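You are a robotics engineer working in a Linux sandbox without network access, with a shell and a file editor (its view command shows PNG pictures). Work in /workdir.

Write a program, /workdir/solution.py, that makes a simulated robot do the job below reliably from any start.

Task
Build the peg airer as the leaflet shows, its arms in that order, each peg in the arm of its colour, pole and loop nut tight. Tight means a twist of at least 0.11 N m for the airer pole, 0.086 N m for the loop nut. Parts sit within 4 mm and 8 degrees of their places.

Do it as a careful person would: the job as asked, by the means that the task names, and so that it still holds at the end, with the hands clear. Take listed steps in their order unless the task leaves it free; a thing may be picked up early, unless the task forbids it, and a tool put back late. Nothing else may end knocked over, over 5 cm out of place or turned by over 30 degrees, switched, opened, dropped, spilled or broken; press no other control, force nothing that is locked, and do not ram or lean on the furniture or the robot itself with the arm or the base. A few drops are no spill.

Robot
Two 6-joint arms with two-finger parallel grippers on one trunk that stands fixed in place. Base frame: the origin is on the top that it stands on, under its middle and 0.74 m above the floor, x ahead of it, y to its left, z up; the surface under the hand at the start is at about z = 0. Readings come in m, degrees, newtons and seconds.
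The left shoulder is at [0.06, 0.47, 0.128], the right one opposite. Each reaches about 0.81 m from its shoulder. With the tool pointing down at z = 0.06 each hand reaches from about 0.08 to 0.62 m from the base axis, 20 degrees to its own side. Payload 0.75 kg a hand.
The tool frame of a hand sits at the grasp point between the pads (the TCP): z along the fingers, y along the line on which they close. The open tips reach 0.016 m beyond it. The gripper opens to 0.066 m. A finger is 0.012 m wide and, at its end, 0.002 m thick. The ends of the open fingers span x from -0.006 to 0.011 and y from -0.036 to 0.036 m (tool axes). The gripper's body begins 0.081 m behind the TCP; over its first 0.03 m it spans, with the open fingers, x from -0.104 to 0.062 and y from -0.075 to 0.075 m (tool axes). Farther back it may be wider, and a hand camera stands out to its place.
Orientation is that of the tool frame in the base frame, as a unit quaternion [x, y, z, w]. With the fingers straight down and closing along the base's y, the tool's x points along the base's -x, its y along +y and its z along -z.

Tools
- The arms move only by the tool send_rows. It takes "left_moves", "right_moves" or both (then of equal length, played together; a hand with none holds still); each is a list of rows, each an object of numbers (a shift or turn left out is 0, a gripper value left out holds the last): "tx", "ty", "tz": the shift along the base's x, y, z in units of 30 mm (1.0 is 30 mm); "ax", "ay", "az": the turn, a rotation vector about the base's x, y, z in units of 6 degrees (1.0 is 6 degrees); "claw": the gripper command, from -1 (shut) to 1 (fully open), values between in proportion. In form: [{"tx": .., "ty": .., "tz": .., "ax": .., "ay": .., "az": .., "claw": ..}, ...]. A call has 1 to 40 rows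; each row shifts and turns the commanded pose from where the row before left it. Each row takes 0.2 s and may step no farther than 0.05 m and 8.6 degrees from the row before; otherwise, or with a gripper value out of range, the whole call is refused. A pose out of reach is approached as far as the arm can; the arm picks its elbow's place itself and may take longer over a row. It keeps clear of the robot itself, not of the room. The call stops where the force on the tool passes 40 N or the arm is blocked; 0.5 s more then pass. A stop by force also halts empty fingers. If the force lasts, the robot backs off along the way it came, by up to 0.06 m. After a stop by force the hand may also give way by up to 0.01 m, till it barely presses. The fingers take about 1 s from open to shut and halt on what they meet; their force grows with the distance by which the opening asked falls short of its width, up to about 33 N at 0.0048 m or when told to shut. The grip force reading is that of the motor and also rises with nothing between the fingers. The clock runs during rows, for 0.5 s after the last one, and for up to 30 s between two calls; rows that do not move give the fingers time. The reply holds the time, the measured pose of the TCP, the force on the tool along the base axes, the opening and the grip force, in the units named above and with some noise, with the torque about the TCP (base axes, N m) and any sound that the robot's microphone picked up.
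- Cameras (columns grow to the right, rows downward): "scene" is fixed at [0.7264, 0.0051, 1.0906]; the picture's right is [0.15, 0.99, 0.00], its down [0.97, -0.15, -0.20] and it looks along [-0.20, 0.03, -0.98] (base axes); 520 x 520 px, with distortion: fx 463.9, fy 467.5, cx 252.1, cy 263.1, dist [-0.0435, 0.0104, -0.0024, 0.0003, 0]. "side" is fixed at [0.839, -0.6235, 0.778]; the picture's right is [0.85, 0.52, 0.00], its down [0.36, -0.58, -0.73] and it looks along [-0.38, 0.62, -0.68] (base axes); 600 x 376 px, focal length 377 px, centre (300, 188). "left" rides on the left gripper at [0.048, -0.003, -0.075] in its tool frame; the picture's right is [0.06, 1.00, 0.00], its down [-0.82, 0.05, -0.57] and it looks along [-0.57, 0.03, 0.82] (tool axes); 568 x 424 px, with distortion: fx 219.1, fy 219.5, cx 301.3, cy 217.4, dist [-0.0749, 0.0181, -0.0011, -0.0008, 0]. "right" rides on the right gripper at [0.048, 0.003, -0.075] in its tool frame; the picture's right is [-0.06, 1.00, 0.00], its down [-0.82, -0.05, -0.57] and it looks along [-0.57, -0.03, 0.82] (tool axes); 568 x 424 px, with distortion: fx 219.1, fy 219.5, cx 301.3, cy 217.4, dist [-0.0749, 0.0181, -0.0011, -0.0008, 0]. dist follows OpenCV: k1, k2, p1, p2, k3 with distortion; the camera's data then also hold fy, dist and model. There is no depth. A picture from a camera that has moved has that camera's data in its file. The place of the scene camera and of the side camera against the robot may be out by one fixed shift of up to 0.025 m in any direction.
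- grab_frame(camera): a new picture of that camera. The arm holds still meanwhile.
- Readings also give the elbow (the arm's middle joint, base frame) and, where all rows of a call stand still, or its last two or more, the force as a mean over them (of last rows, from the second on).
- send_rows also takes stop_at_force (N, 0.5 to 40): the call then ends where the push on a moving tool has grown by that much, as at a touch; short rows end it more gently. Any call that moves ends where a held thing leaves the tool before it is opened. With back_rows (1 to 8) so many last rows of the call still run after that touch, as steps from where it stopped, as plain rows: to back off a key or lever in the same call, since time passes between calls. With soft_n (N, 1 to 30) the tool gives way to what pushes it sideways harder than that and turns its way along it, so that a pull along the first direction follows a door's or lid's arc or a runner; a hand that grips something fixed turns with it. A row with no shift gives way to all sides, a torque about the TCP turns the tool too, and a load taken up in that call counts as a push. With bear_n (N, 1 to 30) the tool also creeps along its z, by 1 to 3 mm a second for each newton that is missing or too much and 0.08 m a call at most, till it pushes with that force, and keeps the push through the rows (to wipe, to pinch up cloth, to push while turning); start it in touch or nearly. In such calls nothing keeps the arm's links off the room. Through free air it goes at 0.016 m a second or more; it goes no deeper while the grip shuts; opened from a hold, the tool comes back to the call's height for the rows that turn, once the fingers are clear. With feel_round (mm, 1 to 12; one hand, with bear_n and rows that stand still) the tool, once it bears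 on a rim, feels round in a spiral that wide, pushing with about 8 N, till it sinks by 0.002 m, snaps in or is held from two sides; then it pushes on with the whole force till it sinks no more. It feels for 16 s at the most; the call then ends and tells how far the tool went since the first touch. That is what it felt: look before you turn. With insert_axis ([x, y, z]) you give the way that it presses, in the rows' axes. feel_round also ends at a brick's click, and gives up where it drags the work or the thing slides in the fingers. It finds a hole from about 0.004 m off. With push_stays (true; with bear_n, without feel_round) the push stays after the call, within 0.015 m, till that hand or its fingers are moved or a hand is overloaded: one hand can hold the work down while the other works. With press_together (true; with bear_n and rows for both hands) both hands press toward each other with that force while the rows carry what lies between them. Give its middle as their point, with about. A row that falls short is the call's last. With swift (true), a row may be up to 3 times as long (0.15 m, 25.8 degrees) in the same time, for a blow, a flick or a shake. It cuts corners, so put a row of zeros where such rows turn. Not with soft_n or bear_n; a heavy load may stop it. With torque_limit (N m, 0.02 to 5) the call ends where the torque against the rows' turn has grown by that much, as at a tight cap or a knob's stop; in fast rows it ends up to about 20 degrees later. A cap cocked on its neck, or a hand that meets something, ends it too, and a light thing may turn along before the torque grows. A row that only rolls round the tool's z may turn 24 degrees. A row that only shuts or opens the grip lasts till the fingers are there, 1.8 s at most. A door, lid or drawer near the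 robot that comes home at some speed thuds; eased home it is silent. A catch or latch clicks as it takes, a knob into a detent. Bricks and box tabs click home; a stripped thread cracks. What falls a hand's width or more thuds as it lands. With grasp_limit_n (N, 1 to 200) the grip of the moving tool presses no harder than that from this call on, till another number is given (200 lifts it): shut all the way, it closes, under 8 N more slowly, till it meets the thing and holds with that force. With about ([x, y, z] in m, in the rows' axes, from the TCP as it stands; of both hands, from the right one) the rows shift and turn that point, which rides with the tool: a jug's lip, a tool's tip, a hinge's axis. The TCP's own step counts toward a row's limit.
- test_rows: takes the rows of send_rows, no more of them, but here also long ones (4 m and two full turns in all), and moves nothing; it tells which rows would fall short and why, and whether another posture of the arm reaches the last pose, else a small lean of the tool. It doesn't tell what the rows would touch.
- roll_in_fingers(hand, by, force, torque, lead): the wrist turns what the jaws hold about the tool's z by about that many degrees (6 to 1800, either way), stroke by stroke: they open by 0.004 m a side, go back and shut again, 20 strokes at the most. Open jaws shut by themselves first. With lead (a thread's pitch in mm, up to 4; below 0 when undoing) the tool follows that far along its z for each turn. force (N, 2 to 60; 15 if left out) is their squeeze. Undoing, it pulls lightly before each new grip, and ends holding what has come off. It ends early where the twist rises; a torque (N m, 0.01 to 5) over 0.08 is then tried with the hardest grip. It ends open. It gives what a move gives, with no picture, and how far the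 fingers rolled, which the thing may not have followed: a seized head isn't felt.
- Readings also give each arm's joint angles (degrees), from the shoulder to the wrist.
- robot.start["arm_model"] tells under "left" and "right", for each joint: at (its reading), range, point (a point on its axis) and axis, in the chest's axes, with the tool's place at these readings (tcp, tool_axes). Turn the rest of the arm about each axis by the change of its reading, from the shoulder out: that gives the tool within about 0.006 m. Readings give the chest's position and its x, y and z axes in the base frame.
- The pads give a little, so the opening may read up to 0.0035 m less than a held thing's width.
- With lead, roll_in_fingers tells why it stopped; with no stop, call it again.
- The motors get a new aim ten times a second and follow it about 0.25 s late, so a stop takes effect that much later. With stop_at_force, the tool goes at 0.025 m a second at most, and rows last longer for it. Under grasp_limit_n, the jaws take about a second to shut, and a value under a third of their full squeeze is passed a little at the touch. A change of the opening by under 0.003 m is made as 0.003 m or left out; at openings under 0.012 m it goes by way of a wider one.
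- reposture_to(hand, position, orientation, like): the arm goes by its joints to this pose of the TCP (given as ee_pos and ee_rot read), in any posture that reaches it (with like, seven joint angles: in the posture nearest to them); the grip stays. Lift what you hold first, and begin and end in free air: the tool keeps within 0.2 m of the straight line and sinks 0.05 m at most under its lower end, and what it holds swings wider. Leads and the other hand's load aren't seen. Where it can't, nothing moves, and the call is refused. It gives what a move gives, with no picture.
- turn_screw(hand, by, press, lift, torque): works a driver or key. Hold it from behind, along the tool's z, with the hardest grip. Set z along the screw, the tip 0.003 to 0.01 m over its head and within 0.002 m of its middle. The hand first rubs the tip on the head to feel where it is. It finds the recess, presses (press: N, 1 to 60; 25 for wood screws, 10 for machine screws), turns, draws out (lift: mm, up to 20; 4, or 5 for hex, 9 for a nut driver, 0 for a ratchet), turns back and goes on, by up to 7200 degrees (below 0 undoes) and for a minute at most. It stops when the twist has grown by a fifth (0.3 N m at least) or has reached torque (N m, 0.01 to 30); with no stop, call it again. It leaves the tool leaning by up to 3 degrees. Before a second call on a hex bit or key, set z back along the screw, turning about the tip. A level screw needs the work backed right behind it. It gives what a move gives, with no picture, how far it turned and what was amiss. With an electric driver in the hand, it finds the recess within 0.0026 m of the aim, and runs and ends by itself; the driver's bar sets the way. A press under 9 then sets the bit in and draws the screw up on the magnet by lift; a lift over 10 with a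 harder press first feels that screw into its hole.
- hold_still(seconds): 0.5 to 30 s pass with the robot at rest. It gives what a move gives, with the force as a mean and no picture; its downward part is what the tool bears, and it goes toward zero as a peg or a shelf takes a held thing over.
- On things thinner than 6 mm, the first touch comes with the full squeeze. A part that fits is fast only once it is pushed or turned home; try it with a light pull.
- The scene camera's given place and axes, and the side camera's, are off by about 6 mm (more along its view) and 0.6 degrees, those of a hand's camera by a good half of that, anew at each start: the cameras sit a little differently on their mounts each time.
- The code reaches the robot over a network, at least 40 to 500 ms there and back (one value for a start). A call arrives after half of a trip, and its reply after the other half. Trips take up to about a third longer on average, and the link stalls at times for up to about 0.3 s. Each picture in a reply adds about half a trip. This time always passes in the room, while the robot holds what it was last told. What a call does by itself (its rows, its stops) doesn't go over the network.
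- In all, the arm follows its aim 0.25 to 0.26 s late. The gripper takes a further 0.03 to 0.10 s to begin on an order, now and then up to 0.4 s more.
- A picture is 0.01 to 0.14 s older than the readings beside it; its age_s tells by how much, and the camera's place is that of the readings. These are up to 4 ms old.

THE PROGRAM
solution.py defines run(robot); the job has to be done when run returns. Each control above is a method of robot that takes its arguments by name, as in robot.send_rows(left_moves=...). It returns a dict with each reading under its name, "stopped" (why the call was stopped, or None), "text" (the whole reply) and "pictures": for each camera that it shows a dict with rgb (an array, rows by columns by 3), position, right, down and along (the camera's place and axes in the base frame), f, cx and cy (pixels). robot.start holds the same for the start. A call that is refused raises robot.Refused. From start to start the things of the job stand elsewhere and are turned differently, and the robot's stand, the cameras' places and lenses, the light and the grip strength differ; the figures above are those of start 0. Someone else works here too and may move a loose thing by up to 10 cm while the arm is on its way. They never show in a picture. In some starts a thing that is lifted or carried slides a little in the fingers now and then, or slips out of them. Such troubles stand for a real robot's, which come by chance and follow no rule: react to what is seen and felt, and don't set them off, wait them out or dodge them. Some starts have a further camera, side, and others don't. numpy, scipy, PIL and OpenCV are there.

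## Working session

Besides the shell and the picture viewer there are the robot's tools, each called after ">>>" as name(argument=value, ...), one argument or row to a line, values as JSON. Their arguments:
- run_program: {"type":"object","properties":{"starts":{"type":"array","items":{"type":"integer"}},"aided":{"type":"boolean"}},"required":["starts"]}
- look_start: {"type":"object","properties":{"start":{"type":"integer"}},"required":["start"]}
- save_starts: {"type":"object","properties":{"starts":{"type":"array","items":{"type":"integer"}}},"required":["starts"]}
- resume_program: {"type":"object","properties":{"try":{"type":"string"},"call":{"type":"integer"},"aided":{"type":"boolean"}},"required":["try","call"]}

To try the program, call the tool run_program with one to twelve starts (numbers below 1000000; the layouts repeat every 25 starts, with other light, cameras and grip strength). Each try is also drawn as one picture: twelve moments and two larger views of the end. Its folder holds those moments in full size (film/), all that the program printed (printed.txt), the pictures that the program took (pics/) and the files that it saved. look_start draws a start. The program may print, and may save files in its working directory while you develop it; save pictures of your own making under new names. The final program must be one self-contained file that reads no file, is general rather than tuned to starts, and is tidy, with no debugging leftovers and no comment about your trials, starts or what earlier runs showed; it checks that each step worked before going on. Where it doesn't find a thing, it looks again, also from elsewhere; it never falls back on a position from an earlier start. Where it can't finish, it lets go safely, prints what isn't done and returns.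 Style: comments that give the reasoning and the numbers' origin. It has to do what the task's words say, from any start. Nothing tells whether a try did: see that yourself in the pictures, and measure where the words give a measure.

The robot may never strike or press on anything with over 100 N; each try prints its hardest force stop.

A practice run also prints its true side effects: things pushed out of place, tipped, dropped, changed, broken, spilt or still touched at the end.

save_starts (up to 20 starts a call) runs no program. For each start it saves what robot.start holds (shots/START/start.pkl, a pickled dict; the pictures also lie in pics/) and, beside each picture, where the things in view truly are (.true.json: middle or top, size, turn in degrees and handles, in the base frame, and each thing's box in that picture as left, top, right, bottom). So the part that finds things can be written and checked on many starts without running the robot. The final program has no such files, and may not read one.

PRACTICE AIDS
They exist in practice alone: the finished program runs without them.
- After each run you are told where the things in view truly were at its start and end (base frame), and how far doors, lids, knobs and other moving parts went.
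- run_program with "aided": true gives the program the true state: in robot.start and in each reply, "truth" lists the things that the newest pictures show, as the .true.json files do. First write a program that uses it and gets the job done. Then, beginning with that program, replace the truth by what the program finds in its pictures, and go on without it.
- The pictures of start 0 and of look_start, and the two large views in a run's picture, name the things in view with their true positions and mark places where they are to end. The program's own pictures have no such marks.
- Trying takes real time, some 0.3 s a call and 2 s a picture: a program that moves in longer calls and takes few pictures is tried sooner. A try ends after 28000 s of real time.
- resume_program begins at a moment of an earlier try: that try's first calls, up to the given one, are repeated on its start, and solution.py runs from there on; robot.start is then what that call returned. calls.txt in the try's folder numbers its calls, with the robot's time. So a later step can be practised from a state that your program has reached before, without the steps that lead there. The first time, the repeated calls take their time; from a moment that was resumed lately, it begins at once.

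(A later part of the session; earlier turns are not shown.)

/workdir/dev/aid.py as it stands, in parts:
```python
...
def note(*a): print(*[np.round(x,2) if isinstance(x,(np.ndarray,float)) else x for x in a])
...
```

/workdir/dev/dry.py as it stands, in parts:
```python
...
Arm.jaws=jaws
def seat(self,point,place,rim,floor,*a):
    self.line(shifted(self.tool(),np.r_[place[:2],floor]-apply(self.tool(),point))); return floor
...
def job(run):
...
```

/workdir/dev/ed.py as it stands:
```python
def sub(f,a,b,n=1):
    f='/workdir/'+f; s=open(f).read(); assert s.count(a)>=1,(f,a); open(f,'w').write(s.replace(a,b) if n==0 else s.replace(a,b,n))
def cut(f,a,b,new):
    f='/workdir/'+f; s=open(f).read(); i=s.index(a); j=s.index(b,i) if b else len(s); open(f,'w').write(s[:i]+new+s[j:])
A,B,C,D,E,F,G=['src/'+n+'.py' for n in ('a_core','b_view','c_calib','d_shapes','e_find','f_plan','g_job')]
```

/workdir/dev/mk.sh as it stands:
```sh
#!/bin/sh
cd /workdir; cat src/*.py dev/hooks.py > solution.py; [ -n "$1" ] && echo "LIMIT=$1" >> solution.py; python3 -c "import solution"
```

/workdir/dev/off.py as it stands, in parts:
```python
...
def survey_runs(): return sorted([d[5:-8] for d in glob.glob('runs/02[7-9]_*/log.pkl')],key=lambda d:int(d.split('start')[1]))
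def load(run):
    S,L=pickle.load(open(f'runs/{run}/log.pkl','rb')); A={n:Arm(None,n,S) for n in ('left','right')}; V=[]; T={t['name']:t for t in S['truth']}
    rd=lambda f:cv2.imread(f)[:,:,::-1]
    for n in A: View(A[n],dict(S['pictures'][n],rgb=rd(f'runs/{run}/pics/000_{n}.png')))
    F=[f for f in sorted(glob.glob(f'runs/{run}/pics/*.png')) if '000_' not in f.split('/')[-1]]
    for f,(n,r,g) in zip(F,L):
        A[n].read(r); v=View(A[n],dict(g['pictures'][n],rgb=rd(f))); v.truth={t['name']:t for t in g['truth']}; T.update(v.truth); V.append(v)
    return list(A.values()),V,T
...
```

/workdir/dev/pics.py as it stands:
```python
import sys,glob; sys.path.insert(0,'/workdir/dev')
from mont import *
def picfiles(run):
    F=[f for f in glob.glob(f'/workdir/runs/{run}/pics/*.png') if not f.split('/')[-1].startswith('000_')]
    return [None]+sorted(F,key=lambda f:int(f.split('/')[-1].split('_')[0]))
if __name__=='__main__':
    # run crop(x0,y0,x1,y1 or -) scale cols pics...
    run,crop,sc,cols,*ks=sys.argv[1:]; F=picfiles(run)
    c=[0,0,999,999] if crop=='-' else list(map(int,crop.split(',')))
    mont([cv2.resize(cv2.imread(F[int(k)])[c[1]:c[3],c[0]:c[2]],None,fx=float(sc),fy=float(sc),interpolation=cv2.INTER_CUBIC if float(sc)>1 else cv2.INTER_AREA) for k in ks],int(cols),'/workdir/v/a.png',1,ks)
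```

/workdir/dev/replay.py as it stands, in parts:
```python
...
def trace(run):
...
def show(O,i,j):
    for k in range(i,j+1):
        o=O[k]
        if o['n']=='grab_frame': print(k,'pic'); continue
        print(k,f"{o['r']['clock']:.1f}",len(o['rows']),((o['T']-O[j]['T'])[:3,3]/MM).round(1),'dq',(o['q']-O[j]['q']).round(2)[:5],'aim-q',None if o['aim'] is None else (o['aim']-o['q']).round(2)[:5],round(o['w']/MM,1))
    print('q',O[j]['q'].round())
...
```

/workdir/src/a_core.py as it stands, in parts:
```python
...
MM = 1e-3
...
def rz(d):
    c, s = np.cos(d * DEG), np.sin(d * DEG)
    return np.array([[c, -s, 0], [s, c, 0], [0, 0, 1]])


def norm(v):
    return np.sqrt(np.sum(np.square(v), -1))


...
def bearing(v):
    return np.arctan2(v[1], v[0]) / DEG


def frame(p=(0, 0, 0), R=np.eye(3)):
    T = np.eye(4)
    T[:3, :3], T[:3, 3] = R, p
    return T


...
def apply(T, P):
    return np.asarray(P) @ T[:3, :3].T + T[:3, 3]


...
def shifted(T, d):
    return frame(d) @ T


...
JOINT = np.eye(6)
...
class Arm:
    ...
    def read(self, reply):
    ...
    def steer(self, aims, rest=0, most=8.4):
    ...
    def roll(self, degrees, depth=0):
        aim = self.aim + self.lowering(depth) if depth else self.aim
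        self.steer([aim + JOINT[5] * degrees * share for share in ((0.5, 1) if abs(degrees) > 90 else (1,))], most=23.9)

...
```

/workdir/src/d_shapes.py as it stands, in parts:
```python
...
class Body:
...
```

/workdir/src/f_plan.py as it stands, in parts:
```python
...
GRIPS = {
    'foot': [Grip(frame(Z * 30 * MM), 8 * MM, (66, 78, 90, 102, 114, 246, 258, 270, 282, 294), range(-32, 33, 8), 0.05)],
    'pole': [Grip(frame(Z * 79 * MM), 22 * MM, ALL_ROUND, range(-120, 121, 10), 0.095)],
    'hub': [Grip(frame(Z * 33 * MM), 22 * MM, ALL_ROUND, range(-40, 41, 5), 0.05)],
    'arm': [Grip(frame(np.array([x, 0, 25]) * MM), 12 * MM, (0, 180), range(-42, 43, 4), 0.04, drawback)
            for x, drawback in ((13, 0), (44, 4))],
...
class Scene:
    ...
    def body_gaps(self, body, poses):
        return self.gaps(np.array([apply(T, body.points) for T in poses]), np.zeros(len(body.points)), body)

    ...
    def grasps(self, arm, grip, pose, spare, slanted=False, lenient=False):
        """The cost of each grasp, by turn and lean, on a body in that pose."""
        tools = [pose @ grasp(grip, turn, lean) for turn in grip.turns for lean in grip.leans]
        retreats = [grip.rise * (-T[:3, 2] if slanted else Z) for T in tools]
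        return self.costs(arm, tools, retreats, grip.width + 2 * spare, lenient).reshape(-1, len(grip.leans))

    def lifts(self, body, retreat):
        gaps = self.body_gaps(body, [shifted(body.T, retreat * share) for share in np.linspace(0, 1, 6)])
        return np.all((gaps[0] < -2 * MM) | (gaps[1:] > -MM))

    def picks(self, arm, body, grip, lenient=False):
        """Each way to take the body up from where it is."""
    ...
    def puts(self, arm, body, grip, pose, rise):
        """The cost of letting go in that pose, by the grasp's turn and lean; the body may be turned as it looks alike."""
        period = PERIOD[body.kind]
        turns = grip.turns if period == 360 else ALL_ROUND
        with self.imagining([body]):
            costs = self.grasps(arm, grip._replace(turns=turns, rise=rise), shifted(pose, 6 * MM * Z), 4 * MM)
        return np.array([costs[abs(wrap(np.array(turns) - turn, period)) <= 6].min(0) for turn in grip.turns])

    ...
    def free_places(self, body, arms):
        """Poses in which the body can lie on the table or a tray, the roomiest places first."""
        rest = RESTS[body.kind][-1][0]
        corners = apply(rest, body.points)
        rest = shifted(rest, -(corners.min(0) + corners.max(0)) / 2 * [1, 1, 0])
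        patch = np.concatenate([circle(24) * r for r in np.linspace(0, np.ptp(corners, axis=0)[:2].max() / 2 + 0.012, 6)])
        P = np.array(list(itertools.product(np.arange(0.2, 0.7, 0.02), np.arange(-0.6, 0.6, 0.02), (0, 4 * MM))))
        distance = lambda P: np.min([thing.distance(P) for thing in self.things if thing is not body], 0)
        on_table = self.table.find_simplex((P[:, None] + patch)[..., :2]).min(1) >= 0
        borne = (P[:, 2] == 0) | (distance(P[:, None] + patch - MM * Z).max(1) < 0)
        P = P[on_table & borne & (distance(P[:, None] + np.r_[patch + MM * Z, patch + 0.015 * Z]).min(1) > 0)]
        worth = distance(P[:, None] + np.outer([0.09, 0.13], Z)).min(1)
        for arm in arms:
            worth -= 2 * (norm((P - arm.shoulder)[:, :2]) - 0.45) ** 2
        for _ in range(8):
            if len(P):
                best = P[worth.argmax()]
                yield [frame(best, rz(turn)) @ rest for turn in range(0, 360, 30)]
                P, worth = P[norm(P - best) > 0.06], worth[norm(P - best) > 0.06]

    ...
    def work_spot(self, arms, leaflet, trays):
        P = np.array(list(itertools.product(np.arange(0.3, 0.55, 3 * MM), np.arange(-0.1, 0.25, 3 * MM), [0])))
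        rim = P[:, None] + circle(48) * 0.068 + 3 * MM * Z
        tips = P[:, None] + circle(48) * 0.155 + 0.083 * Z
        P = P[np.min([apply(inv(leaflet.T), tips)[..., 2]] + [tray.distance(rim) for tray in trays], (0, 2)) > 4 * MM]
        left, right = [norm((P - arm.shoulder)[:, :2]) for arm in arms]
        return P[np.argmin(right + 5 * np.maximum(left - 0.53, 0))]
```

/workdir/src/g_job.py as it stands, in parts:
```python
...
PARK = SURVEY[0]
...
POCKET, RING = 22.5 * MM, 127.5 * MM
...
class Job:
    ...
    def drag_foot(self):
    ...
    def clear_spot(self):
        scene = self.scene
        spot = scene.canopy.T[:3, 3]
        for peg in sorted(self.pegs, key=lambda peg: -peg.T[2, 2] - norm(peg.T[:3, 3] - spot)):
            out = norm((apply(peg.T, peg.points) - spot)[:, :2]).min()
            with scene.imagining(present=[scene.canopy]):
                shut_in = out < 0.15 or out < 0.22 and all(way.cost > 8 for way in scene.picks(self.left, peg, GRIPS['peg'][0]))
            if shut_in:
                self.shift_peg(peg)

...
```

```bash
cd /workdir && python3 - <<'E'
exec(open('dev/ed.py').read())
sub('dev/dry.py',"floor,*a):","floor,*a,**k):")
sub('dev/dry.py',"[-500:]","[-260:]")
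sub(G,"            if shut_in:\n","            if out < 0.22: note('near', peg, out / MM, shut_in)\n            if shut_in:\n")
E
timeout 570 python3 dev/dry.py 0 106 111 113 114 122; cat cache/027_start0.dry
```

```text
0 t23 FAIL the foot cannot be brought within reach of both hands via 2 ['  via yellow peg [412.54 359.6    9.5 ] 1.0 7.05 8 0.03 0 False', '  via blue peg [412.72 402.6    9.5 ] 1.0 8.07 16 0.03 0 False', 'TROUBLE the foot cannot be brought within reach of both hands']
106 t42 FAIL the foot cannot be brought within reach of both hands via 3 ['  via red peg [408.36 350.46   9.5 ] 1.0 6.34 32 0.03 0 False', '  via yellow peg [407.93 307.46   9.5 ] 1.0 9.71 8 0.03 0 False', '  via blue peg [272.68 338.87   8.  ] 0.09 4.17 -32 0.03 0 False', 'TROUBLE the foot cannot be brought within reach of both hands']
111 t56 OK via 2 ['  via red peg [406.18 402.47   9.5 ] 1.0 6.11 8 0.03 0 False', '  via pink peg [520.   302.26  12.  ] 0.09 9.96 -88 0.03 0.0 False']
113 t93 OK via 2 ['  via pink peg [439.54 406.33   9.5 ] 1.0 6.24 8 0.03 0 False', '  via blue peg [600.   322.26  12.  ] 0.09 11.18 -56 0.03 0 False']
114 t107 OK via 1 ['  via yellow peg [580.   402.26  12.  ] 0.09 13.71 120 0.01 0 False']
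122 t88 OK via 2 ['  via green peg [434.36 404.57   9.5 ] 1.0 6.29 8 0.03 0 False', '  via pink peg [298.87 307.32   8.  ] 0.09 10.53 -96 0.03 0 False']
spot [399.  62.   0.]
near green peg 202.76 False
near yellow peg 121.59 True
  via yellow peg [412.54 359.6    9.5 ] 1.0 7.05 8 0.03 0 False
near blue peg 110.09 True
  via blue peg [412.72 402.6    9.5 ] 1.0 8.07 16 0.03 0 False
TROUBLE the foot cannot be brought within reach of both hands
TROUBLE the foot cannot be brought within reach of both hands
TROUBLE the foot cannot be brought within reach of both hands
TROUBLE the foot cannot be brought within reach of both hands
TROUBLE the foot cannot be brought within reach of both hands
TROUBLE the foot cannot be brought within reach of both hands
```

```bash
cd /workdir && cat /tmp/t.py; cat > dev/setup.py <<'E'
exec(open('/workdir/dev/dry.py').read().split('def job(')[0])
def setup(n):
    global J
    run=[r for r in survey_runs() if r[9:]==str(n)][0]
    class R: start=pickle.load(open(f'runs/{run}/log.pkl','rb'))[0]
    J=Job(R)
    for a,c in zip(J.arms,pickle.load(open(f'cache/{run}.pkl','rb'))[0]): a.cal=c; a.sag=np.zeros(6); a.q=a.aim=PARK.copy()
    W=pickle.load(open(f'cache/{run}.world','rb')); J.leaflet=Body(*W[0]); J.places.update({p:frame(R=rz(72*k))@frame([o,0,h]) for P,o,h in ((J.bars,POCKET,.116),(J.pegs,POCKET+RING,.0835)) for k,p in enumerate(P)})
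    S=J.scene; S.things=[J.leaflet,J.foot,J.disc,J.hub,J.pole,J.nut,*J.trays,*J.bars,*J.pegs]
    for b in S.things: b.T=[w[2] for w in W if w[:2]==(b.kind,b.colour)][0]
    S.table = Delaunay(np.concatenate([apply(t.T, t.points) for t in S.things] + [[a.shoulder for a in J.arms]])[:, :2])
    S.canopy, S.rack = Body('canopy', None, frame(S.work_spot(J.arms, J.leaflet, J.trays))), J.trays[0]
    return J,S
E
cat > /tmp/a.py <<'E'
exec(open('/workdir/dev/setup.py').read())
for n in (0,106):
    J,S=setup(n); foot=J.foot; spot=S.canopy.T[:3,3]; g=GRIPS['foot'][0]
    foot.T = frame(foot.T[:3, 3] * [1, 1, 0], rz(bearing(spot - foot.T[:3, 3]))); gap=spot-foot.T[:3,3]; print(foot.T[:3,3],gap)
    for arm in J.arms: print(S.grasps(arm,g,foot.T,.008).min(1).round(1),S.puts(arm,foot,g,shifted(foot.T,gap),g.rise).min(1).round(1))
E
python3 /tmp/a.py
```

```text
exec(open('/workdir/dev/off.py').read())
def setup(run):
    class R: start=pickle.load(open(f'runs/{run}/log.pkl','rb'))[0]
    J=Job(R)
    for a,c in zip(J.arms,pickle.load(open(f'cache/{run}.pkl','rb'))[0]): a.cal=c
    W=pickle.load(open(f'cache/{run}.world','rb')); J.leaflet=Body(*W[0]); J.order=COLOURS
    J.scene.things=[J.leaflet,J.foot,J.disc,J.hub,J.pole,J.nut,*J.trays,*J.bars.values(),*J.pegs.values()]
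    for b in J.scene.things: b.T=[w[2] for w in W if w[:2]==(b.kind,b.colour)][0]
    return J
[ 0.4566 -0.0321  0.    ] [-0.0576  0.0941  0.    ]
[inf inf inf inf inf inf inf inf inf inf] [0.2 0.1 0.1 0.1 0.1 0.1 0.1 0.1 0.1 0.1]
[2.7 2.7 inf inf inf 3.7 3.3 3.2 3.1 3.1] [3.5 1.4 0.4 inf inf 0.5 0.1 0.1 0.1 0.1]
[ 0.4376 -0.0415  0.    ] [-0.0416  0.1035  0.    ]
[inf inf inf inf inf inf inf inf inf inf] [0.3 0.3 0.2 0.2 0.2 0.2 0.3 0.3 0.2 0.2]
[3.  2.8 2.8 inf inf 3.2 3.  2.9 2.7 2.7] [inf inf inf inf inf inf inf inf 0.9 0.6]
```

```bash
cd /workdir && cat > /tmp/a.py <<'E'
exec(open('/workdir/dev/setup.py').read())
J,S=setup(0); foot=J.foot; g=GRIPS['foot'][0]; print(foot.T.round(3))
print(S.body_gaps(foot, [shifted(foot.T, Z*.05 * share) for share in np.linspace(0, 1, 6)]).round(4)[:,:9])
E
python3 /tmp/a.py
```

```text
[[ 1.     0.     0.     0.457]
 [-0.     1.     0.    -0.032]
 [ 0.     0.     1.     0.   ]
 [ 0.     0.     0.     1.   ]]
[[0.   0.04 0.04 0.04 0.04 0.04 0.04 0.04 0.04]
 [0.01 0.04 0.04 0.04 0.04 0.04 0.04 0.04 0.04]
 [0.02 0.04 0.04 0.04 0.04 0.04 0.04 0.04 0.04]
 [0.03 0.04 0.04 0.04 0.04 0.04 0.04 0.04 0.04]
 [0.04 0.04 0.04 0.04 0.04 0.04 0.04 0.04 0.04]
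 [0.04 0.04 0.04 0.04 0.04 0.04 0.04 0.04 0.04]]
```

```bash
cd /workdir && cat > /tmp/a.py <<'E'
exec(open('/workdir/dev/setup.py').read())
J,S=setup(0)
try: J.drag_foot()
except Trouble as t: print(t)
E
python3 /tmp/a.py | cut -c1-150 | head -14
```

```text
drag [-57.6   94.09   0.  ]
the foot cannot be brought within reach of both hands
```

```bash
cd /workdir && cat > /tmp/a.py <<'E'
exec(open('/workdir/dev/setup.py').read())
J,S=setup(0); foot=J.foot; spot=S.canopy.T[:3,3]; g=GRIPS['foot'][0]
foot.T = frame(foot.T[:3, 3] * [1, 1, 0], rz(bearing(spot - foot.T[:3, 3]))); gap=spot-foot.T[:3,3]
print(S.lifts(foot,.05*Z),len(S.picks(J.right,foot,g)))
print(S.puts(J.right,foot,g,shifted(foot.T,gap),g.rise).round(1)); print(S.grasps(J.right,g,foot.T,.008).round(1))
E
python3 /tmp/a.py | cut -c1-150 | head -24
```

```text
True 18
[[inf 3.5 inf inf inf inf inf inf inf]
 [inf 1.4 inf inf inf inf inf inf inf]
 [1.8 0.4 2.3 inf inf inf inf inf inf]
 [inf inf inf inf inf inf inf inf inf]
 [inf inf inf inf inf inf inf inf inf]
 [inf inf inf inf inf inf inf inf 0.5]
 [inf inf inf inf inf inf inf 0.7 0.1]
 [inf inf inf inf inf inf inf 0.2 0.1]
 [inf inf inf inf inf inf inf 0.1 0.1]
 [inf inf inf inf inf inf 2.  0.1 0.1]]
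[[inf inf 2.7 3.3 inf inf inf inf inf]
 [inf inf 2.7 3.  inf inf inf inf inf]
 [inf inf inf inf inf inf inf inf inf]
 [inf inf inf inf inf inf inf inf inf]
 [inf inf inf inf inf inf inf inf inf]
 [inf inf inf inf inf 3.7 inf inf inf]
 [inf inf inf inf inf 3.3 inf inf inf]
 [inf inf inf inf inf 3.2 inf inf inf]
 [inf inf inf inf inf 3.1 inf inf inf]
 [inf inf inf inf inf 3.1 inf inf inf]]
```

```bash
cd /workdir && sed -i "s/Grip(frame(Z \* 30 \* MM), 8/Grip(frame(Z * 30.7 * MM), 8/" src/f_plan.py && timeout 570 python3 dev/dry.py 0 106 101 108; cat cache/027_start0.dry
```

```text
0 t51 OK via 2 ['  via yellow peg [412.54 359.6    9.5 ] 1.0 7.05 8 0.03 0 False', '  via blue peg [412.72 402.6    9.5 ] 1.0 8.07 16 0.03 0 False']
101 t53 FAIL the left arm has no clear way via 3 ['  via green peg [434.17 390.69   9.5 ] 1.0 6.82 24 0.03 0 False', '  via yellow peg [438.19 347.88   9.5 ] 1.0 9.96 8 0.03 0 False', '  via blue peg [237.74  20.     8.  ] 0.09 4.34 48 0.03 0 False', 'TROUBLE the left arm has no clear way']
106 t61 OK via 3 ['  via red peg [408.36 350.46   9.5 ] 1.0 6.34 32 0.03 0 False', '  via yellow peg [407.93 307.46   9.5 ] 1.0 9.71 8 0.03 0 False', '  via blue peg [272.68 338.87   8.  ] 0.09 4.17 -32 0.03 0 False']
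108 t30 OK via 0 []
spot [399.  62.   0.]
near green peg 202.76 False
near yellow peg 121.59 True
  via yellow peg [412.54 359.6    9.5 ] 1.0 7.05 8 0.03 0 False
near blue peg 110.09 True
  via blue peg [412.72 402.6    9.5 ] 1.0 8.07 16 0.03 0 False
  plan right 2.66 24 294
  direct white pole 0.88 0 (0.008, False) 0 False
direction [4.06 1.78 0.33 0.34 0.4  0.39 0.45 0.58 0.8  1.11 1.66 2.67]
  direct white hub 3.5 10 (0.008, False) 0 False
  direct red arm 4.28 -22 (0.008, False) 0 False
turn hub 72.0 0.8 52
  direct yellow arm 4.75 -26 (0.008, False) 0 False
turn hub 72.0 0.79 52
  direct green arm 4.5 -22 (0.008, False) 0 False
turn hub 72.0 0.78 52
  direct blue arm 4.17 -22 (0.008, False) 0 False
turn hub 72.0 0.77 52
  direct pink arm 4.29 -26 (0.008, False) 0 False
  direct slate disc 6.43 10 (0.008, False) 0 False
  direct white nut 4.98 -5 (0.008, False) 0 False
  direct red peg 4.21 48 (0.008, False) 0 False
  direct yellow peg 4.0 16 (0.008, False) 0 False
  direct green peg 3.32 24 (0.008, False) 0 False
  direct blue peg 3.63 0 (0.008, False) 0 False
  direct pink peg 2.99 40 (0.008, False) 0 False
```

```bash
cd /workdir && python3 - <<'E'
exec(open('dev/ed.py').read())
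sub(F,"P = P[on_table & borne & ","P = P[on_table & borne & (norm(P - self.canopy.T[:3, 3]) > 0.22) & ")
E
sh dev/mk.sh 2300; (timeout 3000 python3 dev/dry.py > cache/dry_all.txt 2>&1 &)
```

```text
(no output)
```

>>> run_program(
  starts=[128,131,133,145],
  aided=true,
)

```text
start 128: the program ran to its end; ended at 325 s after 168 calls; force stops 0; side effects: airer pole is still touched; picture: runs/032_start128/film.png
truly, at the start (base frame, m): airer foot middle [0.455, -0.002, 0.016], turned 80.0 degrees; airer hub middle [0.519, 0.255, 0.023], turned 89.0 degrees; red airer arm middle [0.585, -0.368, 0.022], turned 76.0 degrees; red swivel peg middle [0.659, 0.366, 0.017], turned -40.0 degrees; yellow airer arm middle [0.454, -0.336, 0.022], turned 76.0 degrees; yellow swivel peg middle [0.485, 0.191, 0.038], turned 2.0 degrees; green airer arm middle [0.541, -0.357, 0.022], turned 76.0 degrees; green swivel peg middle [0.323, 0.408, 0.038], turned 21.0 degrees; blue airer arm middle [0.41, -0.326, 0.022], turned 76.0 degrees; blue swivel peg middle [0.673, 0.201, 0.038], turned -80.0 degrees; pink airer arm middle [0.498, -0.347, 0.022], turned 76.0 degrees; pink swivel peg middle [0.443, 0.146, 0.038], turned -97.0 degrees; clamp disc middle [0.601, 0.254, 0.01], turned 89.0 degrees; airer pole middle [0.519, 0.385, 0.08], turned 89.0 degrees; loop nut middle [0.603, 0.373, 0.029], turned 89.0 degrees; airer leaflet middle [0.19, 0.048, 0.133], turned 89.0 degrees
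truly, at the end (base frame, m): airer foot middle [0.406, 0.063, 0.016], turned 80.0 degrees; airer hub middle [0.518, 0.258, 0.023], turned 89.0 degrees; red airer arm middle [0.585, -0.368, 0.022], turned 76.0 degrees; red swivel peg middle [0.658, 0.37, 0.017], turned -40.0 degrees; yellow airer arm middle [0.454, -0.336, 0.022], turned 76.0 degrees; yellow swivel peg middle [0.429, 0.406, 0.048], turned -59.0 degrees; green airer arm middle [0.541, -0.357, 0.022], turned 76.0 degrees; green swivel peg middle [0.323, 0.408, 0.038], turned 21.0 degrees; blue airer arm middle [0.41, -0.326, 0.022], turned 76.0 degrees; blue swivel peg middle [0.673, 0.201, 0.038], turned -80.0 degrees; pink airer arm middle [0.498, -0.347, 0.022], turned 76.0 degrees; pink swivel peg middle [0.428, 0.277, 0.048], turned -49.0 degrees; clamp disc middle [0.6, 0.257, 0.01], turned 89.0 degrees; airer pole middle [0.406, 0.063, 0.1], turned 128.0 degrees; loop nut middle [0.602, 0.377, 0.029], turned 89.0 degrees; airer leaflet middle [0.19, 0.048, 0.133], turned 89.0 degrees
ck'])
                      ~~~~~~~~~~~~~~^^^^^
           ~~~~~~~~~~~~^^
Refused: row 1 steps farther than a row can; nothing moved

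[]

start 131: the program ran to its end; ended at 425 s after 212 calls; force stops 0; side effects: airer pole is still touched; picture: runs/032_start131/film.png
truly, at the start (base frame, m): airer foot middle [0.439, -0.037, 0.016], turned 84.0 degrees; airer hub middle [0.498, 0.21, 0.023], turned 90.0 degrees; red airer arm middle [0.556, -0.423, 0.022], turned 74.0 degrees; red swivel peg middle [0.566, 0.112, 0.038], turned 78.0 degrees; yellow airer arm middle [0.426, -0.386, 0.022], turned 74.0 degrees; yellow swivel peg middle [0.415, 0.143, 0.038], turned 30.0 degrees; green airer arm middle [0.513, -0.411, 0.022], turned 74.0 degrees; green swivel peg middle [0.666, 0.347, 0.038], turned -111.0 degrees; blue airer arm middle [0.383, -0.374, 0.022], turned 74.0 degrees; blue swivel peg middle [0.349, 0.125, 0.038], turned 66.0 degrees; pink airer arm middle [0.469, -0.398, 0.022], turned 74.0 degrees; pink swivel peg middle [0.665, 0.294, 0.038], turned 43.0 degrees; clamp disc middle [0.58, 0.21, 0.01], turned 90.0 degrees; airer pole middle [0.495, 0.34, 0.08], turned 90.0 degrees; loop nut middle [0.58, 0.33, 0.029], turned 90.0 degrees; airer leaflet middle [0.187, -0.066, 0.133], turned 92.0 degrees
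truly, at the end (base frame, m): airer foot middle [0.395, 0.069, 0.016], turned 89.0 degrees; airer hub middle [0.497, 0.211, 0.023], turned 90.0 degrees; red airer arm middle [0.556, -0.423, 0.022], turned 74.0 degrees; red swivel peg middle [0.407, 0.357, 0.048], turned 54.0 degrees; yellow airer arm middle [0.426, -0.386, 0.022], turned 74.0 degrees; yellow swivel peg middle [0.407, 0.313, 0.048], turned -8.0 degrees; green airer arm middle [0.513, -0.411, 0.022], turned 74.0 degrees; green swivel peg middle [0.666, 0.347, 0.038], turned -111.0 degrees; blue airer arm middle [0.383, -0.374, 0.022], turned 74.0 degrees; blue swivel peg middle [0.24, 0.323, 0.009], turned 151.0 degrees; pink airer arm middle [0.469, -0.398, 0.022], turned 74.0 degrees; pink swivel peg middle [0.665, 0.294, 0.038], turned 43.0 degrees; clamp disc middle [0.579, 0.211, 0.01], turned 90.0 degrees; airer pole middle [0.395, 0.069, 0.1], turned 59.0 degrees; loop nut middle [0.58, 0.331, 0.029], turned 90.0 degrees; airer leaflet middle [0.187, -0.066, 0.133], turned 92.0 degrees
ck'])
                      ~~~~~~~~~~~~~~^^^^^
           ~~~~~~~~~~~~^^
Refused: row 1 steps farther than a row can; nothing moved

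['TROUBLE the slate foot left the fingers']

start 133: the program ran to its end; ended at 273 s after 153 calls; force stops 0; side effects: airer pole is still touched; picture: runs/032_start133/film.png
truly, at the start (base frame, m): airer foot middle [0.483, 0.073, 0.016], turned 101.0 degrees; airer hub middle [0.525, 0.312, 0.023], turned 96.0 degrees; red airer arm middle [0.578, -0.297, 0.022], turned 83.0 degrees; red swivel peg middle [0.316, 0.436, 0.038], turned -58.0 degrees; yellow airer arm middle [0.444, -0.28, 0.022], turned 83.0 degrees; yellow swivel peg middle [0.388, 0.277, 0.038], turned 142.0 degrees; green airer arm middle [0.533, -0.292, 0.022], turned 83.0 degrees; green swivel peg middle [0.336, 0.366, 0.038], turned 108.0 degrees; blue airer arm middle [0.399, -0.274, 0.022], turned 83.0 degrees; blue swivel peg middle [0.625, 0.383, 0.013], turned -77.0 degrees; pink airer arm middle [0.489, -0.286, 0.022], turned 83.0 degrees; pink swivel peg middle [0.516, 0.245, 0.038], turned 14.0 degrees; clamp disc middle [0.607, 0.32, 0.01], turned 96.0 degrees; airer pole middle [0.51, 0.441, 0.08], turned 96.0 degrees; loop nut middle [0.596, 0.44, 0.029], turned 96.0 degrees; airer leaflet middle [0.216, 0.083, 0.133], turned 95.0 degrees
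truly, at the end (base frame, m): airer foot middle [0.426, 0.09, 0.016], turned 107.0 degrees; airer hub middle [0.525, 0.312, 0.023], turned 96.0 degrees; red airer arm middle [0.578, -0.297, 0.022], turned 83.0 degrees; red swivel peg middle [0.316, 0.436, 0.038], turned -58.0 degrees; yellow airer arm middle [0.444, -0.28, 0.022], turned 83.0 degrees; yellow swivel peg middle [0.388, 0.277, 0.038], turned 142.0 degrees; green airer arm middle [0.533, -0.292, 0.022], turned 83.0 degrees; green swivel peg middle [0.336, 0.366, 0.038], turned 108.0 degrees; blue airer arm middle [0.399, -0.274, 0.022], turned 83.0 degrees; blue swivel peg middle [0.624, 0.383, 0.013], turned -77.0 degrees; pink airer arm middle [0.489, -0.286, 0.022], turned 83.0 degrees; pink swivel peg middle [0.516, 0.245, 0.038], turned 14.0 degrees; clamp disc middle [0.606, 0.321, 0.01], turned 96.0 degrees; airer pole middle [0.426, 0.09, 0.1], turned 143.0 degrees; loop nut middle [0.594, 0.44, 0.029], turned 96.0 degrees; airer leaflet middle [0.216, 0.083, 0.133], turned 95.0 degrees
ck'])
                      ~~~~~~~~~~~~~~^^^^^
           ~~~~~~~~~~~~^^
Refused: row 1 steps farther than a row can; nothing moved

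[]

start 145: the program ran to its end; ended at 275 s after 144 calls; force stops 0; side effects: airer pole is still touched; picture: runs/032_start145/film.png
truly, at the start (base frame, m): airer foot middle [0.477, -0.079, 0.016], turned 72.0 degrees; airer hub middle [0.498, 0.21, 0.023], turned 90.0 degrees; red airer arm middle [0.582, -0.335, 0.022], turned 85.0 degrees; red swivel peg middle [0.537, 0.119, 0.038], turned 164.0 degrees; yellow airer arm middle [0.448, -0.324, 0.022], turned 85.0 degrees; yellow swivel peg middle [0.617, 0.256, 0.013], turned -174.0 degrees; green airer arm middle [0.537, -0.331, 0.022], turned 85.0 degrees; green swivel peg middle [0.348, 0.345, 0.038], turned 155.0 degrees; blue airer arm middle [0.403, -0.32, 0.022], turned 85.0 degrees; blue swivel peg middle [0.371, 0.41, 0.038], turned 90.0 degrees; pink airer arm middle [0.493, -0.327, 0.022], turned 85.0 degrees; pink swivel peg middle [0.635, 0.413, 0.038], turned -67.0 degrees; clamp disc middle [0.58, 0.21, 0.01], turned 90.0 degrees; airer pole middle [0.495, 0.34, 0.08], turned 90.0 degrees; loop nut middle [0.58, 0.33, 0.029], turned 90.0 degrees; airer leaflet middle [0.187, -0.062, 0.133], turned 90.0 degrees
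truly, at the end (base frame, m): airer foot middle [0.401, 0.065, 0.016], turned 71.0 degrees; airer hub middle [0.498, 0.209, 0.023], turned 90.0 degrees; red airer arm middle [0.582, -0.335, 0.022], turned 85.0 degrees; red swivel peg middle [0.406, 0.355, 0.048], turned -123.0 degrees; yellow airer arm middle [0.448, -0.324, 0.022], turned 85.0 degrees; yellow swivel peg middle [0.617, 0.255, 0.013], turned -174.0 degrees; green airer arm middle [0.537, -0.331, 0.022], turned 85.0 degrees; green swivel peg middle [0.348, 0.345, 0.038], turned 155.0 degrees; blue airer arm middle [0.403, -0.32, 0.022], turned 85.0 degrees; blue swivel peg middle [0.371, 0.41, 0.038], turned 90.0 degrees; pink airer arm middle [0.493, -0.327, 0.022], turned 85.0 degrees; pink swivel peg middle [0.635, 0.413, 0.038], turned -67.0 degrees; clamp disc middle [0.58, 0.209, 0.01], turned 90.0 degrees; airer pole middle [0.401, 0.065, 0.1], turned -26.0 degrees; loop nut middle [0.58, 0.329, 0.029], turned 90.0 degrees; airer leaflet middle [0.187, -0.062, 0.133], turned 90.0 degrees
ck'])
                      ~~~~~~~~~~~~~~^^^^^
           ~~~~~~~~~~~~^^
Refused: row 1 steps farther than a row can; nothing moved

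[]
```

```bash
cd /workdir && python3 - <<'E'
exec(open('dev/ed.py').read())
sub(A,"self.steer([aim + JOINT[5] * degrees * share for share in ((0.5, 1) if abs(degrees) > 90 else (1,))], most=23.9)",
"shares = [0] * bool(depth) + [0.5] * (abs(degrees) > 90) + [1]\n        self.steer([aim + JOINT[5] * degrees * share for share in shares], most=23.9)")
E
cat > dev/wall.py <<'E'
import pickle,sys,numpy as np
for run in sys.argv[1:]:
    f,R=pickle.load(open(f'/workdir/runs/{run}/rec.pkl','rb'))[:2]; c=0; rows=[]
    for n,k,r in R:
        c2=r.get('clock',c); rows.append((n=='grab_frame',n!='grab_frame',c2-c,r['wall'][1]-r['wall'][0])); c=c2
    M=np.array(rows,float); print(run,'wall',round(R[-1][2]['wall'][1]-R[0][2]['wall'][0]),'cpu',round(R[-1][2]['wall'][2]),'sim',round(c),'per pic/call/s',np.linalg.lstsq(M[:,:3],M[:,3],rcond=None)[0].round(2),M[:,:2].sum(0))
E
python3 dev/wall.py 032_start128 032_start131; cut -c1-190 runs/032_start131/log.txt | head -75; cat cache/dry_all.txt | cut -c1-60
```

```text
032_start128 wall 630 cpu 57 sim 324 per pic/call/s [1.48 1.15 0.95] [ 41. 126.]
032_start131 wall 782 cpu 74 sim 425 per pic/call/s [1.4  0.91 1.01] [ 48. 163.]
105 c52 p24 matches 7587 3119 152 4.11
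105 c52 p24 leaflet 0.9 15 [ 8.2 70.7 136.1 -115.7 -10.6] ('red', 'yellow', 'green', 'blue', 'pink')
105 c52 p24 spot [396. 62. 0.]
105 c52 p24 near red peg 163.23 True
105 c52 p24 via red peg [408.5 351.9 9.5] 1.0 6.4 32 0.03 0 False
142 c55 p25 refit red peg [0.75] 55 [ 0.12 -0.32 -0.08 -0.05 0.03 -0.04] | err [0.2, -0.6, -0.9] tilt 0/0
147 c58 p25 settle 1 [ 0.11 0.19 -0.59]
149 c59 p25 grip red peg 24.5
157 c63 p26 refit red peg [0.59, 0.48, 0.38] 57 [-0.74 -0.3 -0.92 0.5 -0.03 -0.31] | err [0.1, -1.5, -0.6] tilt 0/0
157 c63 p26 refit grey parts tray [0.62] 133 [ 0.84 -0.9 0.02 -0. -0.02 -0.41] | err [0.4, -2.3, 0.1] tilt 0/0
161 c66 p27 refit red peg [0.62, 0.7, 0.21] 27 [-0.9 0.3 2.3 -0.2 -3. 0.1] | err [1.6, -3.6, -1.5] tilt 3/1
161 c66 p27 refit grey parts tray [0.71] 256 [ 0.6 -0.07 0.02 -0. -0.02 -0.28] | err [0.4, -1.2, 0.1] tilt 0/0
165 c69 p27 settle 2 [-0.7 -0.6 -2.3]
171 c75 p27 seat 6 [1.0, -3.6, -8.1] [-0.5, 0.1, -10.3, 0.0] floor -6.5
172 c77 p28 refit red peg [0.42, 0.39, 0.07] 31 [ 0.05 -0.14 -0.63 0.16 -0.3 -0.09] | err [0.7, -3.7, -1.6] tilt 3/5
172 c77 p28 height 4.97
176 c80 p28 near yellow peg 67.17 True
176 c80 p28 via yellow peg [408.8 308.8 9.5] 1.0 9.72 8 0.03 0 False
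192 c83 p29 refit yellow peg [0.8] 54 [-0.07 -0.01 -0.01 -0.02 0.03 -0.01] | err [-0.1, -0.3, -0.9] tilt 0/0
201 c89 p29 settle 4 [0.6 0.7 1.6]
202 c90 p29 grip yellow peg 24.5
209 c94 p30 refit yellow peg [0.72, 0.54, 0.43] 50 [-0.6 0.3 -1.2 -0.2 -0.1 0. ] | err [0.5, 0.1, -2.6] tilt 0/1
209 c94 p30 refit grey parts tray [0.59] 70 [ 0.83 -0.11 0.03 -0.01 -0.03 0.28] | err [2.4, -1.8, 0.2] tilt 0/0
213 c97 p31 refit yellow peg [0.67, 0.45, 0.29] 25 [ 0.1 0.2 -0.2 -0.1 -1.3 0. ] | err [0.1, 1.2, -1.4] tilt 1/1
213 c97 p31 refit grey parts tray [0.3] 128 [ 0.42 0.55 0.02 -0. -0.02 -0.31] | err [1.4, -2.2, 0.1] tilt 0/0
215 c98 p31 settle 0 [0.33 0.59 0.94]
220 c103 p31 seat 5 [2.0, -2.5, -9.1] [-1.1, 1.8, -9.1, 0.0] floor -6.5
220 c105 p32 refit yellow peg [0.65, 0.39, 0.28] 17 [ 0.08 0. 0.11 -0.01 0.22 0. ] | err [-0.0, 0.5, -2.2] tilt 2/3
220 c105 p32 height 5.26
226 c108 p32 near blue peg 63.12 True
226 c108 p32 via blue peg [272.7 338.9 8. ] 0.09 4.2 -32 0.03 0 False
252 c111 p33 refit blue peg [0.86] 30 [ 0.51 -0.37 -0.04 -0. 0. -0. ] | err [0.5, -0.9, -1.3] tilt 0/0
257 c114 p33 settle 1 [ 0.68 -0.22 0.25]
258 c115 p33 grip blue peg 24.3
274 c120 p34 refit blue peg [0.7, 0.46, -0.04] 31 [-0.06 0.16 -0.05 0.01 0.06 0.01] | err [0.6, 1.2, -0.3] tilt 84/84
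279 c125 p34 seat 4 [-983.7, -987.0] [-0.1, 1.5, -987.2, 0.0] floor -985.95
284 c129 p34 drag [-42.4 102.6 0. ]
284 c129 p34 plan right 3.28 32 294
298 c133 p35 refit slate foot [0.88] 55 [ 0. -0.18 -0.73 -0.08 0.07 -0.01] | err [0.1, -0.5, -0.7] tilt 0/0
302 c135 p35 settle 0 [-0.2 1. 0.6]
303 c136 p35 grip slate foot 7.2
309 c138 p35 STOP stopped in row 6 (right hand): the held thing left the tool; the commanded pose is now the measured one 
310 c139 p35 TROUBLE the slate foot left the fingers
314 c142 p35 SEARCH slate foot | err [-0.3, 0.7, 0.0] tilt 0/0
337 c152 p39 refit slate foot [0.81] 268 [-0.02 -0. 0. 0. 0. 0. ] | err [-0.3, 0.7, 0.0] tilt 0/0
337 c152 p39 drag [ 3.5 11.4 0. ]
337 c152 p39 plan left 2.18 0 246
346 c155 p40 refit slate foot [0.86] 65 [ 0.74 -0.7 -0.46 0.03 0.05 0. ] | err [0.4, 0.0, -0.5] tilt 0/0
352 c159 p40 settle 2 [ 0.4 -0.1 -1. ]
353 c160 p40 grip slate foot 7.2
364 c169 p41 refit slate foot [0.73] 65 [1.3 0.6 0. 0. 0. 0. ] | err [1.2, -0.3, 0.0] tilt 0/0
364 c169 p41 drag [-0.1 -3.6 0. ]
364 c169 p41 mount white pole
364 c169 p41 direct white pole 0.88 0 (0.008, False) 0 False
371 c172 p42 refit white pole [0.92] 57 [-0.5 1. 0. -0.1 -0. -0. ] | err [-0.8, -0.6, -0.2] tilt 0/0
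380 c178 p42 settle 4 [-0.76 -0.31 -0.29]
381 c179 p42 grip white pole 20.7
389 c183 p43 refit white pole [0.79, 0.76, 0.77] 86 [-0.14 0.33 0.87 -0.58 0.12 -0.01] | err [0.7, 0.2, -1.1] tilt 1/1
389 c183 p43 refit slate foot [0.68] 52 [-0.04 -0.03 -0.01 0. 0. -0. ] | err [1.2, -0.3, -0.0] tilt 0/0
390 c185 p44 refit white pole [0.78, 0.75, 0.74] 85 [-0.11 0.01 0.06 -0.03 0.13 -0. ] | err [0.7, -0.8, -1.0] tilt 1/1
390 c185 p44 refit slate foot [0.71] 107 [ 0.05 -0.11 -0.04 0. 0. 0. ] | err [1.3, -0.4, -0.0] tilt 0/0
393 c187 p44 settle 1 [ 0.54 0.03 -0.17]
400 c195 p44 seat 8 [3.1, -1.5, -9.0, -9.0] [-0.6, 0.7, -9.0, 0.0] floor -8.5
401 c197 p45 refit white pole [0.84, 0.75, 0.72] 74 [ 0. 0. 0.3 0.2 -1.8 0. ] | err [1.1, -0.5, -1.4] tilt 0/0
401 c197 p45 height 2.64
408 c202 p46 refit airer [0.81] 132 [-0.4 0. 0. 0. 0. 0. ] | err [0.9, -0.4, -4.0] tilt 0/0
408 c202 p46 refit white pole [0.92] 58 [-0.1 0. 1.8 -0.1 -0.1 0. ] | err [0.7, -0.2, -2.3] tilt 0/0
417 c205 p47 refit airer [0.71] 131 [-0.65 0.06 0. 0. 0. 0. ] | err [0.2, -0.4, -4.0] tilt 0/0
417 c205 p47 refit white pole [0.92] 57 [ 0.1 0. 1.5 0.1 -0.1 -0. ] | err [0.2, -0.5, -2.6] tilt 0/0
417 c206 p48 refit white pole [0.92] 57 [-0.03 0.08 0.05 0.03 -0.05 0. ] | err [0.1, -0.3, -4.0] tilt 0/0
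424 c210 p48 settle 2 [-0.2 -1.1 -0.9]
425 c211 p48 Traceback (most recent call last): File "solution.py", line 1637, in run try: plain_run(rec) ~~~~~~~~~^^^^^ File "solution.py", line 1598, in run Job(robot).build() ~~~~~~~~~~~~
0 t46 OK via 2 ['  via yellow peg [412.54 359.6    9.5 ] 1.0
25 t44 OK via 2 ['  via yellow peg [413.43 359.55   9.5 ] 1.
101 t44 FAIL the left arm has no clear way via 3 ['  via gre
102 t43 OK via 2 ['  via green peg [404.57 275.79   9.5 ] 1.
103 t37 OK via 2 ['  via yellow peg [428.35 402.44   9.5 ] 1
104 t35 OK via 1 ['  via red peg [407.9  404.57   9.5 ] 1.0 
105 t42 OK via 2 ['  via blue peg [442.83 271.55   9.5 ] 1.0
106 t55 OK via 3 ['  via red peg [408.36 350.46   9.5 ] 1.0 
107 t26 OK via 0 []
108 t26 OK via 0 []
109 t139 OK via 2 ['  via red peg [422.87 398.74   9.5 ] 1.0
110 t62 OK via 0 []
111 t91 OK via 2 ['  via red peg [406.18 402.47   9.5 ] 1.0 
112 t33 OK via 1 ['  via green peg [407.95 401.71   9.5 ] 1.
113 t75 OK via 2 ['  via pink peg [439.54 406.33   9.5 ] 1.0
114 t95 OK via 1 ['  via yellow peg [580.   402.26  12.  ] 0
115 t37 OK via 1 ['  via yellow peg [430.6 338.8   9.5] 1.0 
116 t50 OK via 1 ['  via green peg [487.32 321.13  12.  ] 0.
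117 t147 OK via 3 ['  via pink peg [429.02 277.04   9.5 ] 1.
118 t28 OK via 0 []
119 t45 OK via 2 ['  via red peg [415.49 454.16   9.5 ] 1.0 
120 t31 OK via 1 ['  via red peg [406.4  354.87   9.5 ] 1.0 
121 t80 OK via 3 ['  via yellow peg [372.02 363.11   9.5 ] 1
122 t73 OK via 2 ['  via green peg [434.36 404.57   9.5 ] 1.
123 t31 OK via 1 ['  via yellow peg [388.67 396.23   9.5 ] 1
124 t49 OK via 1 ['  via blue peg [481.13 307.32  12.  ] 0.0
```

```bash
cd /workdir && cat > /tmp/a.py <<'E'
exec(open('/workdir/dev/replay.py').read())
O=trace('032_start131'); show(O,135,139)
E
python3 /tmp/a.py; tail -8 cache/029_start101.dry | cut -c1-250; grep -h "drag\|plan " runs/032_*/log.txt; grep -v settle runs/032_start128/log.txt | sed -n '4,26p' | cut -c1-170
```

```text
135 301.6 6 [  56.5 -112.     3. ] dq [-12.8  -11.6   20.63  10.79 -10.79] aim-q [-0.08 -0.3   0.09 -0.13 -0.62] 24.3
136 302.9 1 [  57.1 -112.5    2.9] dq [-12.86 -11.59  20.63  10.71 -10.79] aim-q [-0.02 -0.31  0.09 -0.05 -0.62] 7.2
137 307.2 18 [ 30.5 -22.    0.2] dq [-3.68 -0.64  1.16  1.21 -0.87] aim-q [ 1.68 -0.24 -0.52  1.11 -0.26] 4.9
138 309.4 6 [ 0.  -0.1 -0.1] dq [-0.    0.    0.01 -0.    0.  ] aim-q [ 0.31 -0.36 -0.35  0.69 -0.2 ] 0.0
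139 310.2 0 [0. 0. 0.] dq [0. 0. 0. 0. 0.] aim-q [-0.1  -1.59 -0.27 -0.01 -0.23] 0.0
q [ 62.  42.  68. -13.  39.  22.]
  route [-57.92  25.49  80.6   53.88  71.77 -92.79] [-93.85  28.01  92.41  43.99  67.01  72.09] [36.74 -8.97 40.   40.   40.   40.   40.   33.4  40.   40.   40.   40.   40.   40.   40.   40.   40.   40.  ] [40 20  0  0  0  0  0  2  0  0  0  0  0  0  
TROUBLE the left arm has no clear way
  route [-57.92  25.49  80.6   53.88  71.77 -92.79] [-93.85  28.01  92.41  43.99  67.01  72.09] [36.74 -8.97 40.   40.   40.   40.   40.   33.4  40.   40.   40.   40.   40.   40.   40.   40.   40.   40.  ] [40 20  0  0  0  0  0  2  0  0  0  0  0  0  
TROUBLE the left arm has no clear way
  route [-57.92  25.49  80.6   53.88  71.77 -92.79] [-93.85  28.01  92.41  43.99  67.01  72.09] [36.74 -8.97 40.   40.   40.   40.   40.   33.4  40.   40.   40.   40.   40.   40.   40.   40.   40.   40.  ] [40 20  0  0  0  0  0  2  0  0  0  0  0  0  
TROUBLE the left arm has no clear way
  route [-57.92  25.49  80.6   53.88  71.77 -92.79] [-93.85  28.01  92.41  43.99  67.01  72.09] [36.74 -8.97 40.   40.   40.   40.   40.   33.4  40.   40.   40.   40.   40.   40.   40.   40.   40.   40.  ] [40 20  0  0  0  0  0  2  0  0  0  0  0  0  
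TROUBLE the left arm has no clear way
226 c108 p32 drag [-50.5 66.8 0. ]
226 c108 p32 plan right 2.68 24 294
256 c123 p34 drag [-0.43 0.66 0. ]
284 c129 p34 drag [-42.4 102.6 0. ]
284 c129 p34 plan right 3.28 32 294
337 c152 p39 drag [ 3.5 11.4 0. ]
337 c152 p39 plan left 2.18 0 246
364 c169 p41 drag [-0.1 -3.6 0. ]
105 c52 p24 drag [-53.1 18.7 0. ]
105 c52 p24 plan left 2.55 16 114
165 c70 p26 drag [1.4 4.6 0. ]
174 c82 p28 drag [-76.3 143.8 0. ]
174 c82 p28 plan right 3.12 32 294
205 c99 p30 drag [ 0.09 -0.51 0. ]
108 c52 p24 near yellow peg 136.01 True
108 c52 p24 via yellow peg [428.2 402. 9.5] 1.0 6.45 0 0.03 0 False
146 c55 p25 refit yellow peg [0.86] 45 [ 0.17 0.47 0. -0.01 -0.01 -0.01] | err [-0.0, -0.3, -0.9] tilt 0/0
153 c60 p25 grip yellow peg 24.4
161 c64 p26 refit yellow peg [0.66, 0.63, 0.4] 45 [-0.12 0.4 0.35 -0.38 -0.27 -0. ] | err [1.0, -0.7, -1.8] tilt 1/1
161 c64 p26 refit grey parts tray [0.7] 109 [ 0.7 1.3 0. -0. -0. 0. ] | err [0.2, -0.7, 0.1] tilt 0/0
165 c67 p27 refit yellow peg [0.78, 0.74, 0.28] 23 [ 0.07 0.01 -0.15 0.01 -0.39 0. ] | err [0.4, -0.4, -0.9] tilt 0/1
165 c67 p27 refit grey parts tray [0.69] 192 [ 0.9 1.5 0.1 -0. -0. -0.1] | err [0.1, -0.8, 0.2] tilt 0/0
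172 c74 p27 seat 6 [3.5, -2.4, -7.9] [-2.0, 0.5, -11.1, 0.0] floor -6.5
173 c76 p28 refit yellow peg [0.76, 0.75, 0.46] 19 [-0.07 -0.02 0.31 0. 0.1 0. ] | err [0.8, -0.6, -1.1] tilt 3/3
173 c76 p28 height 3.36
179 c79 p28 near pink peg 76.43 True
179 c79 p28 via pink peg [426.1 274.6 9.7] 1.0 7.77 16 0.03 0 False
190 c82 p29 refit pink peg [0.69] 59 [ 0.29 -0.17 -0.05 -0.01 -0.04 0.04] | err [0.3, -0.7, -0.1] tilt 0/0
199 c88 p29 grip pink peg 24.4
206 c92 p30 refit pink peg [0.79, 0.77, 0.57] 51 [-0.3 0.3 1.1 -0.5 -0.6 0.1] | err [1.7, -0.5, -0.8] tilt 2/1
206 c92 p30 refit grey parts tray [0.51] 94 [ 1.2 1.4 -0. 0. -0. 0.1] | err [1.2, -1.3, 0.2] tilt 0/0
211 c95 p31 refit pink peg [0.73, 0.71, 0.25] 26 [ 0.02 -0.04 0.16 0.13 -0.69 -0.03] | err [1.3, -1.3, -1.5] tilt 1/1
211 c95 p31 refit grey parts tray [0.54] 163 [ 1.7 1.4 0. 0. -0. -0.1] | err [1.9, -1.5, 0.3] tilt 0/0
220 c103 p31 seat 5 [0.8, -3.5, -8.8] [-0.4, 0.3, -8.8, 0.0] floor -6.5
220 c105 p32 refit pink peg [0.63, 0.59, 0.43] 31 [-0.26 -0.12 0.2 0.71 0.74 -0.19] | err [1.1, -1.2, -2.1] tilt 3/4
220 c105 p32 height 6.34
226 c108 p32 drag [-50.5 66.8 0. ]
```

```bash
cd /workdir && grep "via\|spot" cache/029_start101.dry; grep -h "via" cache/*.dry | grep -v " 1.0 " | cut -c1-100
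```

```text
spot [429.  89.   0.]
  via green peg [434.17 390.69   9.5 ] 1.0 6.82 24 0.03 0 False
  via yellow peg [438.19 347.88   9.5 ] 1.0 9.96 8 0.03 0 False
  via blue peg [237.74  20.     8.  ] 0.09 4.34 48 0.03 0 False
  via blue peg [272.68 338.87   8.  ] 0.09 4.17 -32 0.03 0 False
  via green peg [240.   242.26   8.  ] 0.09 9.37 64 0.01 0 False
  via pink peg [520.   302.26  12.  ] 0.09 9.96 -88 0.03 0.0 False
  via blue peg [600.   322.26  12.  ] 0.09 11.18 -56 0.03 0 False
  via red peg [540.   342.26  12.  ] 0.09 13.15 -112 0.03 0 False
  via green peg [540.   342.26  12.  ] 0.09 9.94 128 0.03 0 False
  via green peg [312.68 241.13   8.  ] 0.09 7.29 48 0.03 0 False
  via pink peg [461.13 267.32  12.  ] 0.09 7.9 -80 0.03 0 False
  via blue peg [481.13 307.32  12.  ] 0.09 7.29 96 0.03 0 False
  via blue peg [237.74  20.     8.  ] 0.09 4.34 48 0.03 0 False
  via red arm [ 299.99 -314.64    1.  ] 0.99 9.96 -38 0.01 0 False
  via pink peg [298.87 307.32   8.  ] 0.09 10.53 -96 0.03 0 False
```

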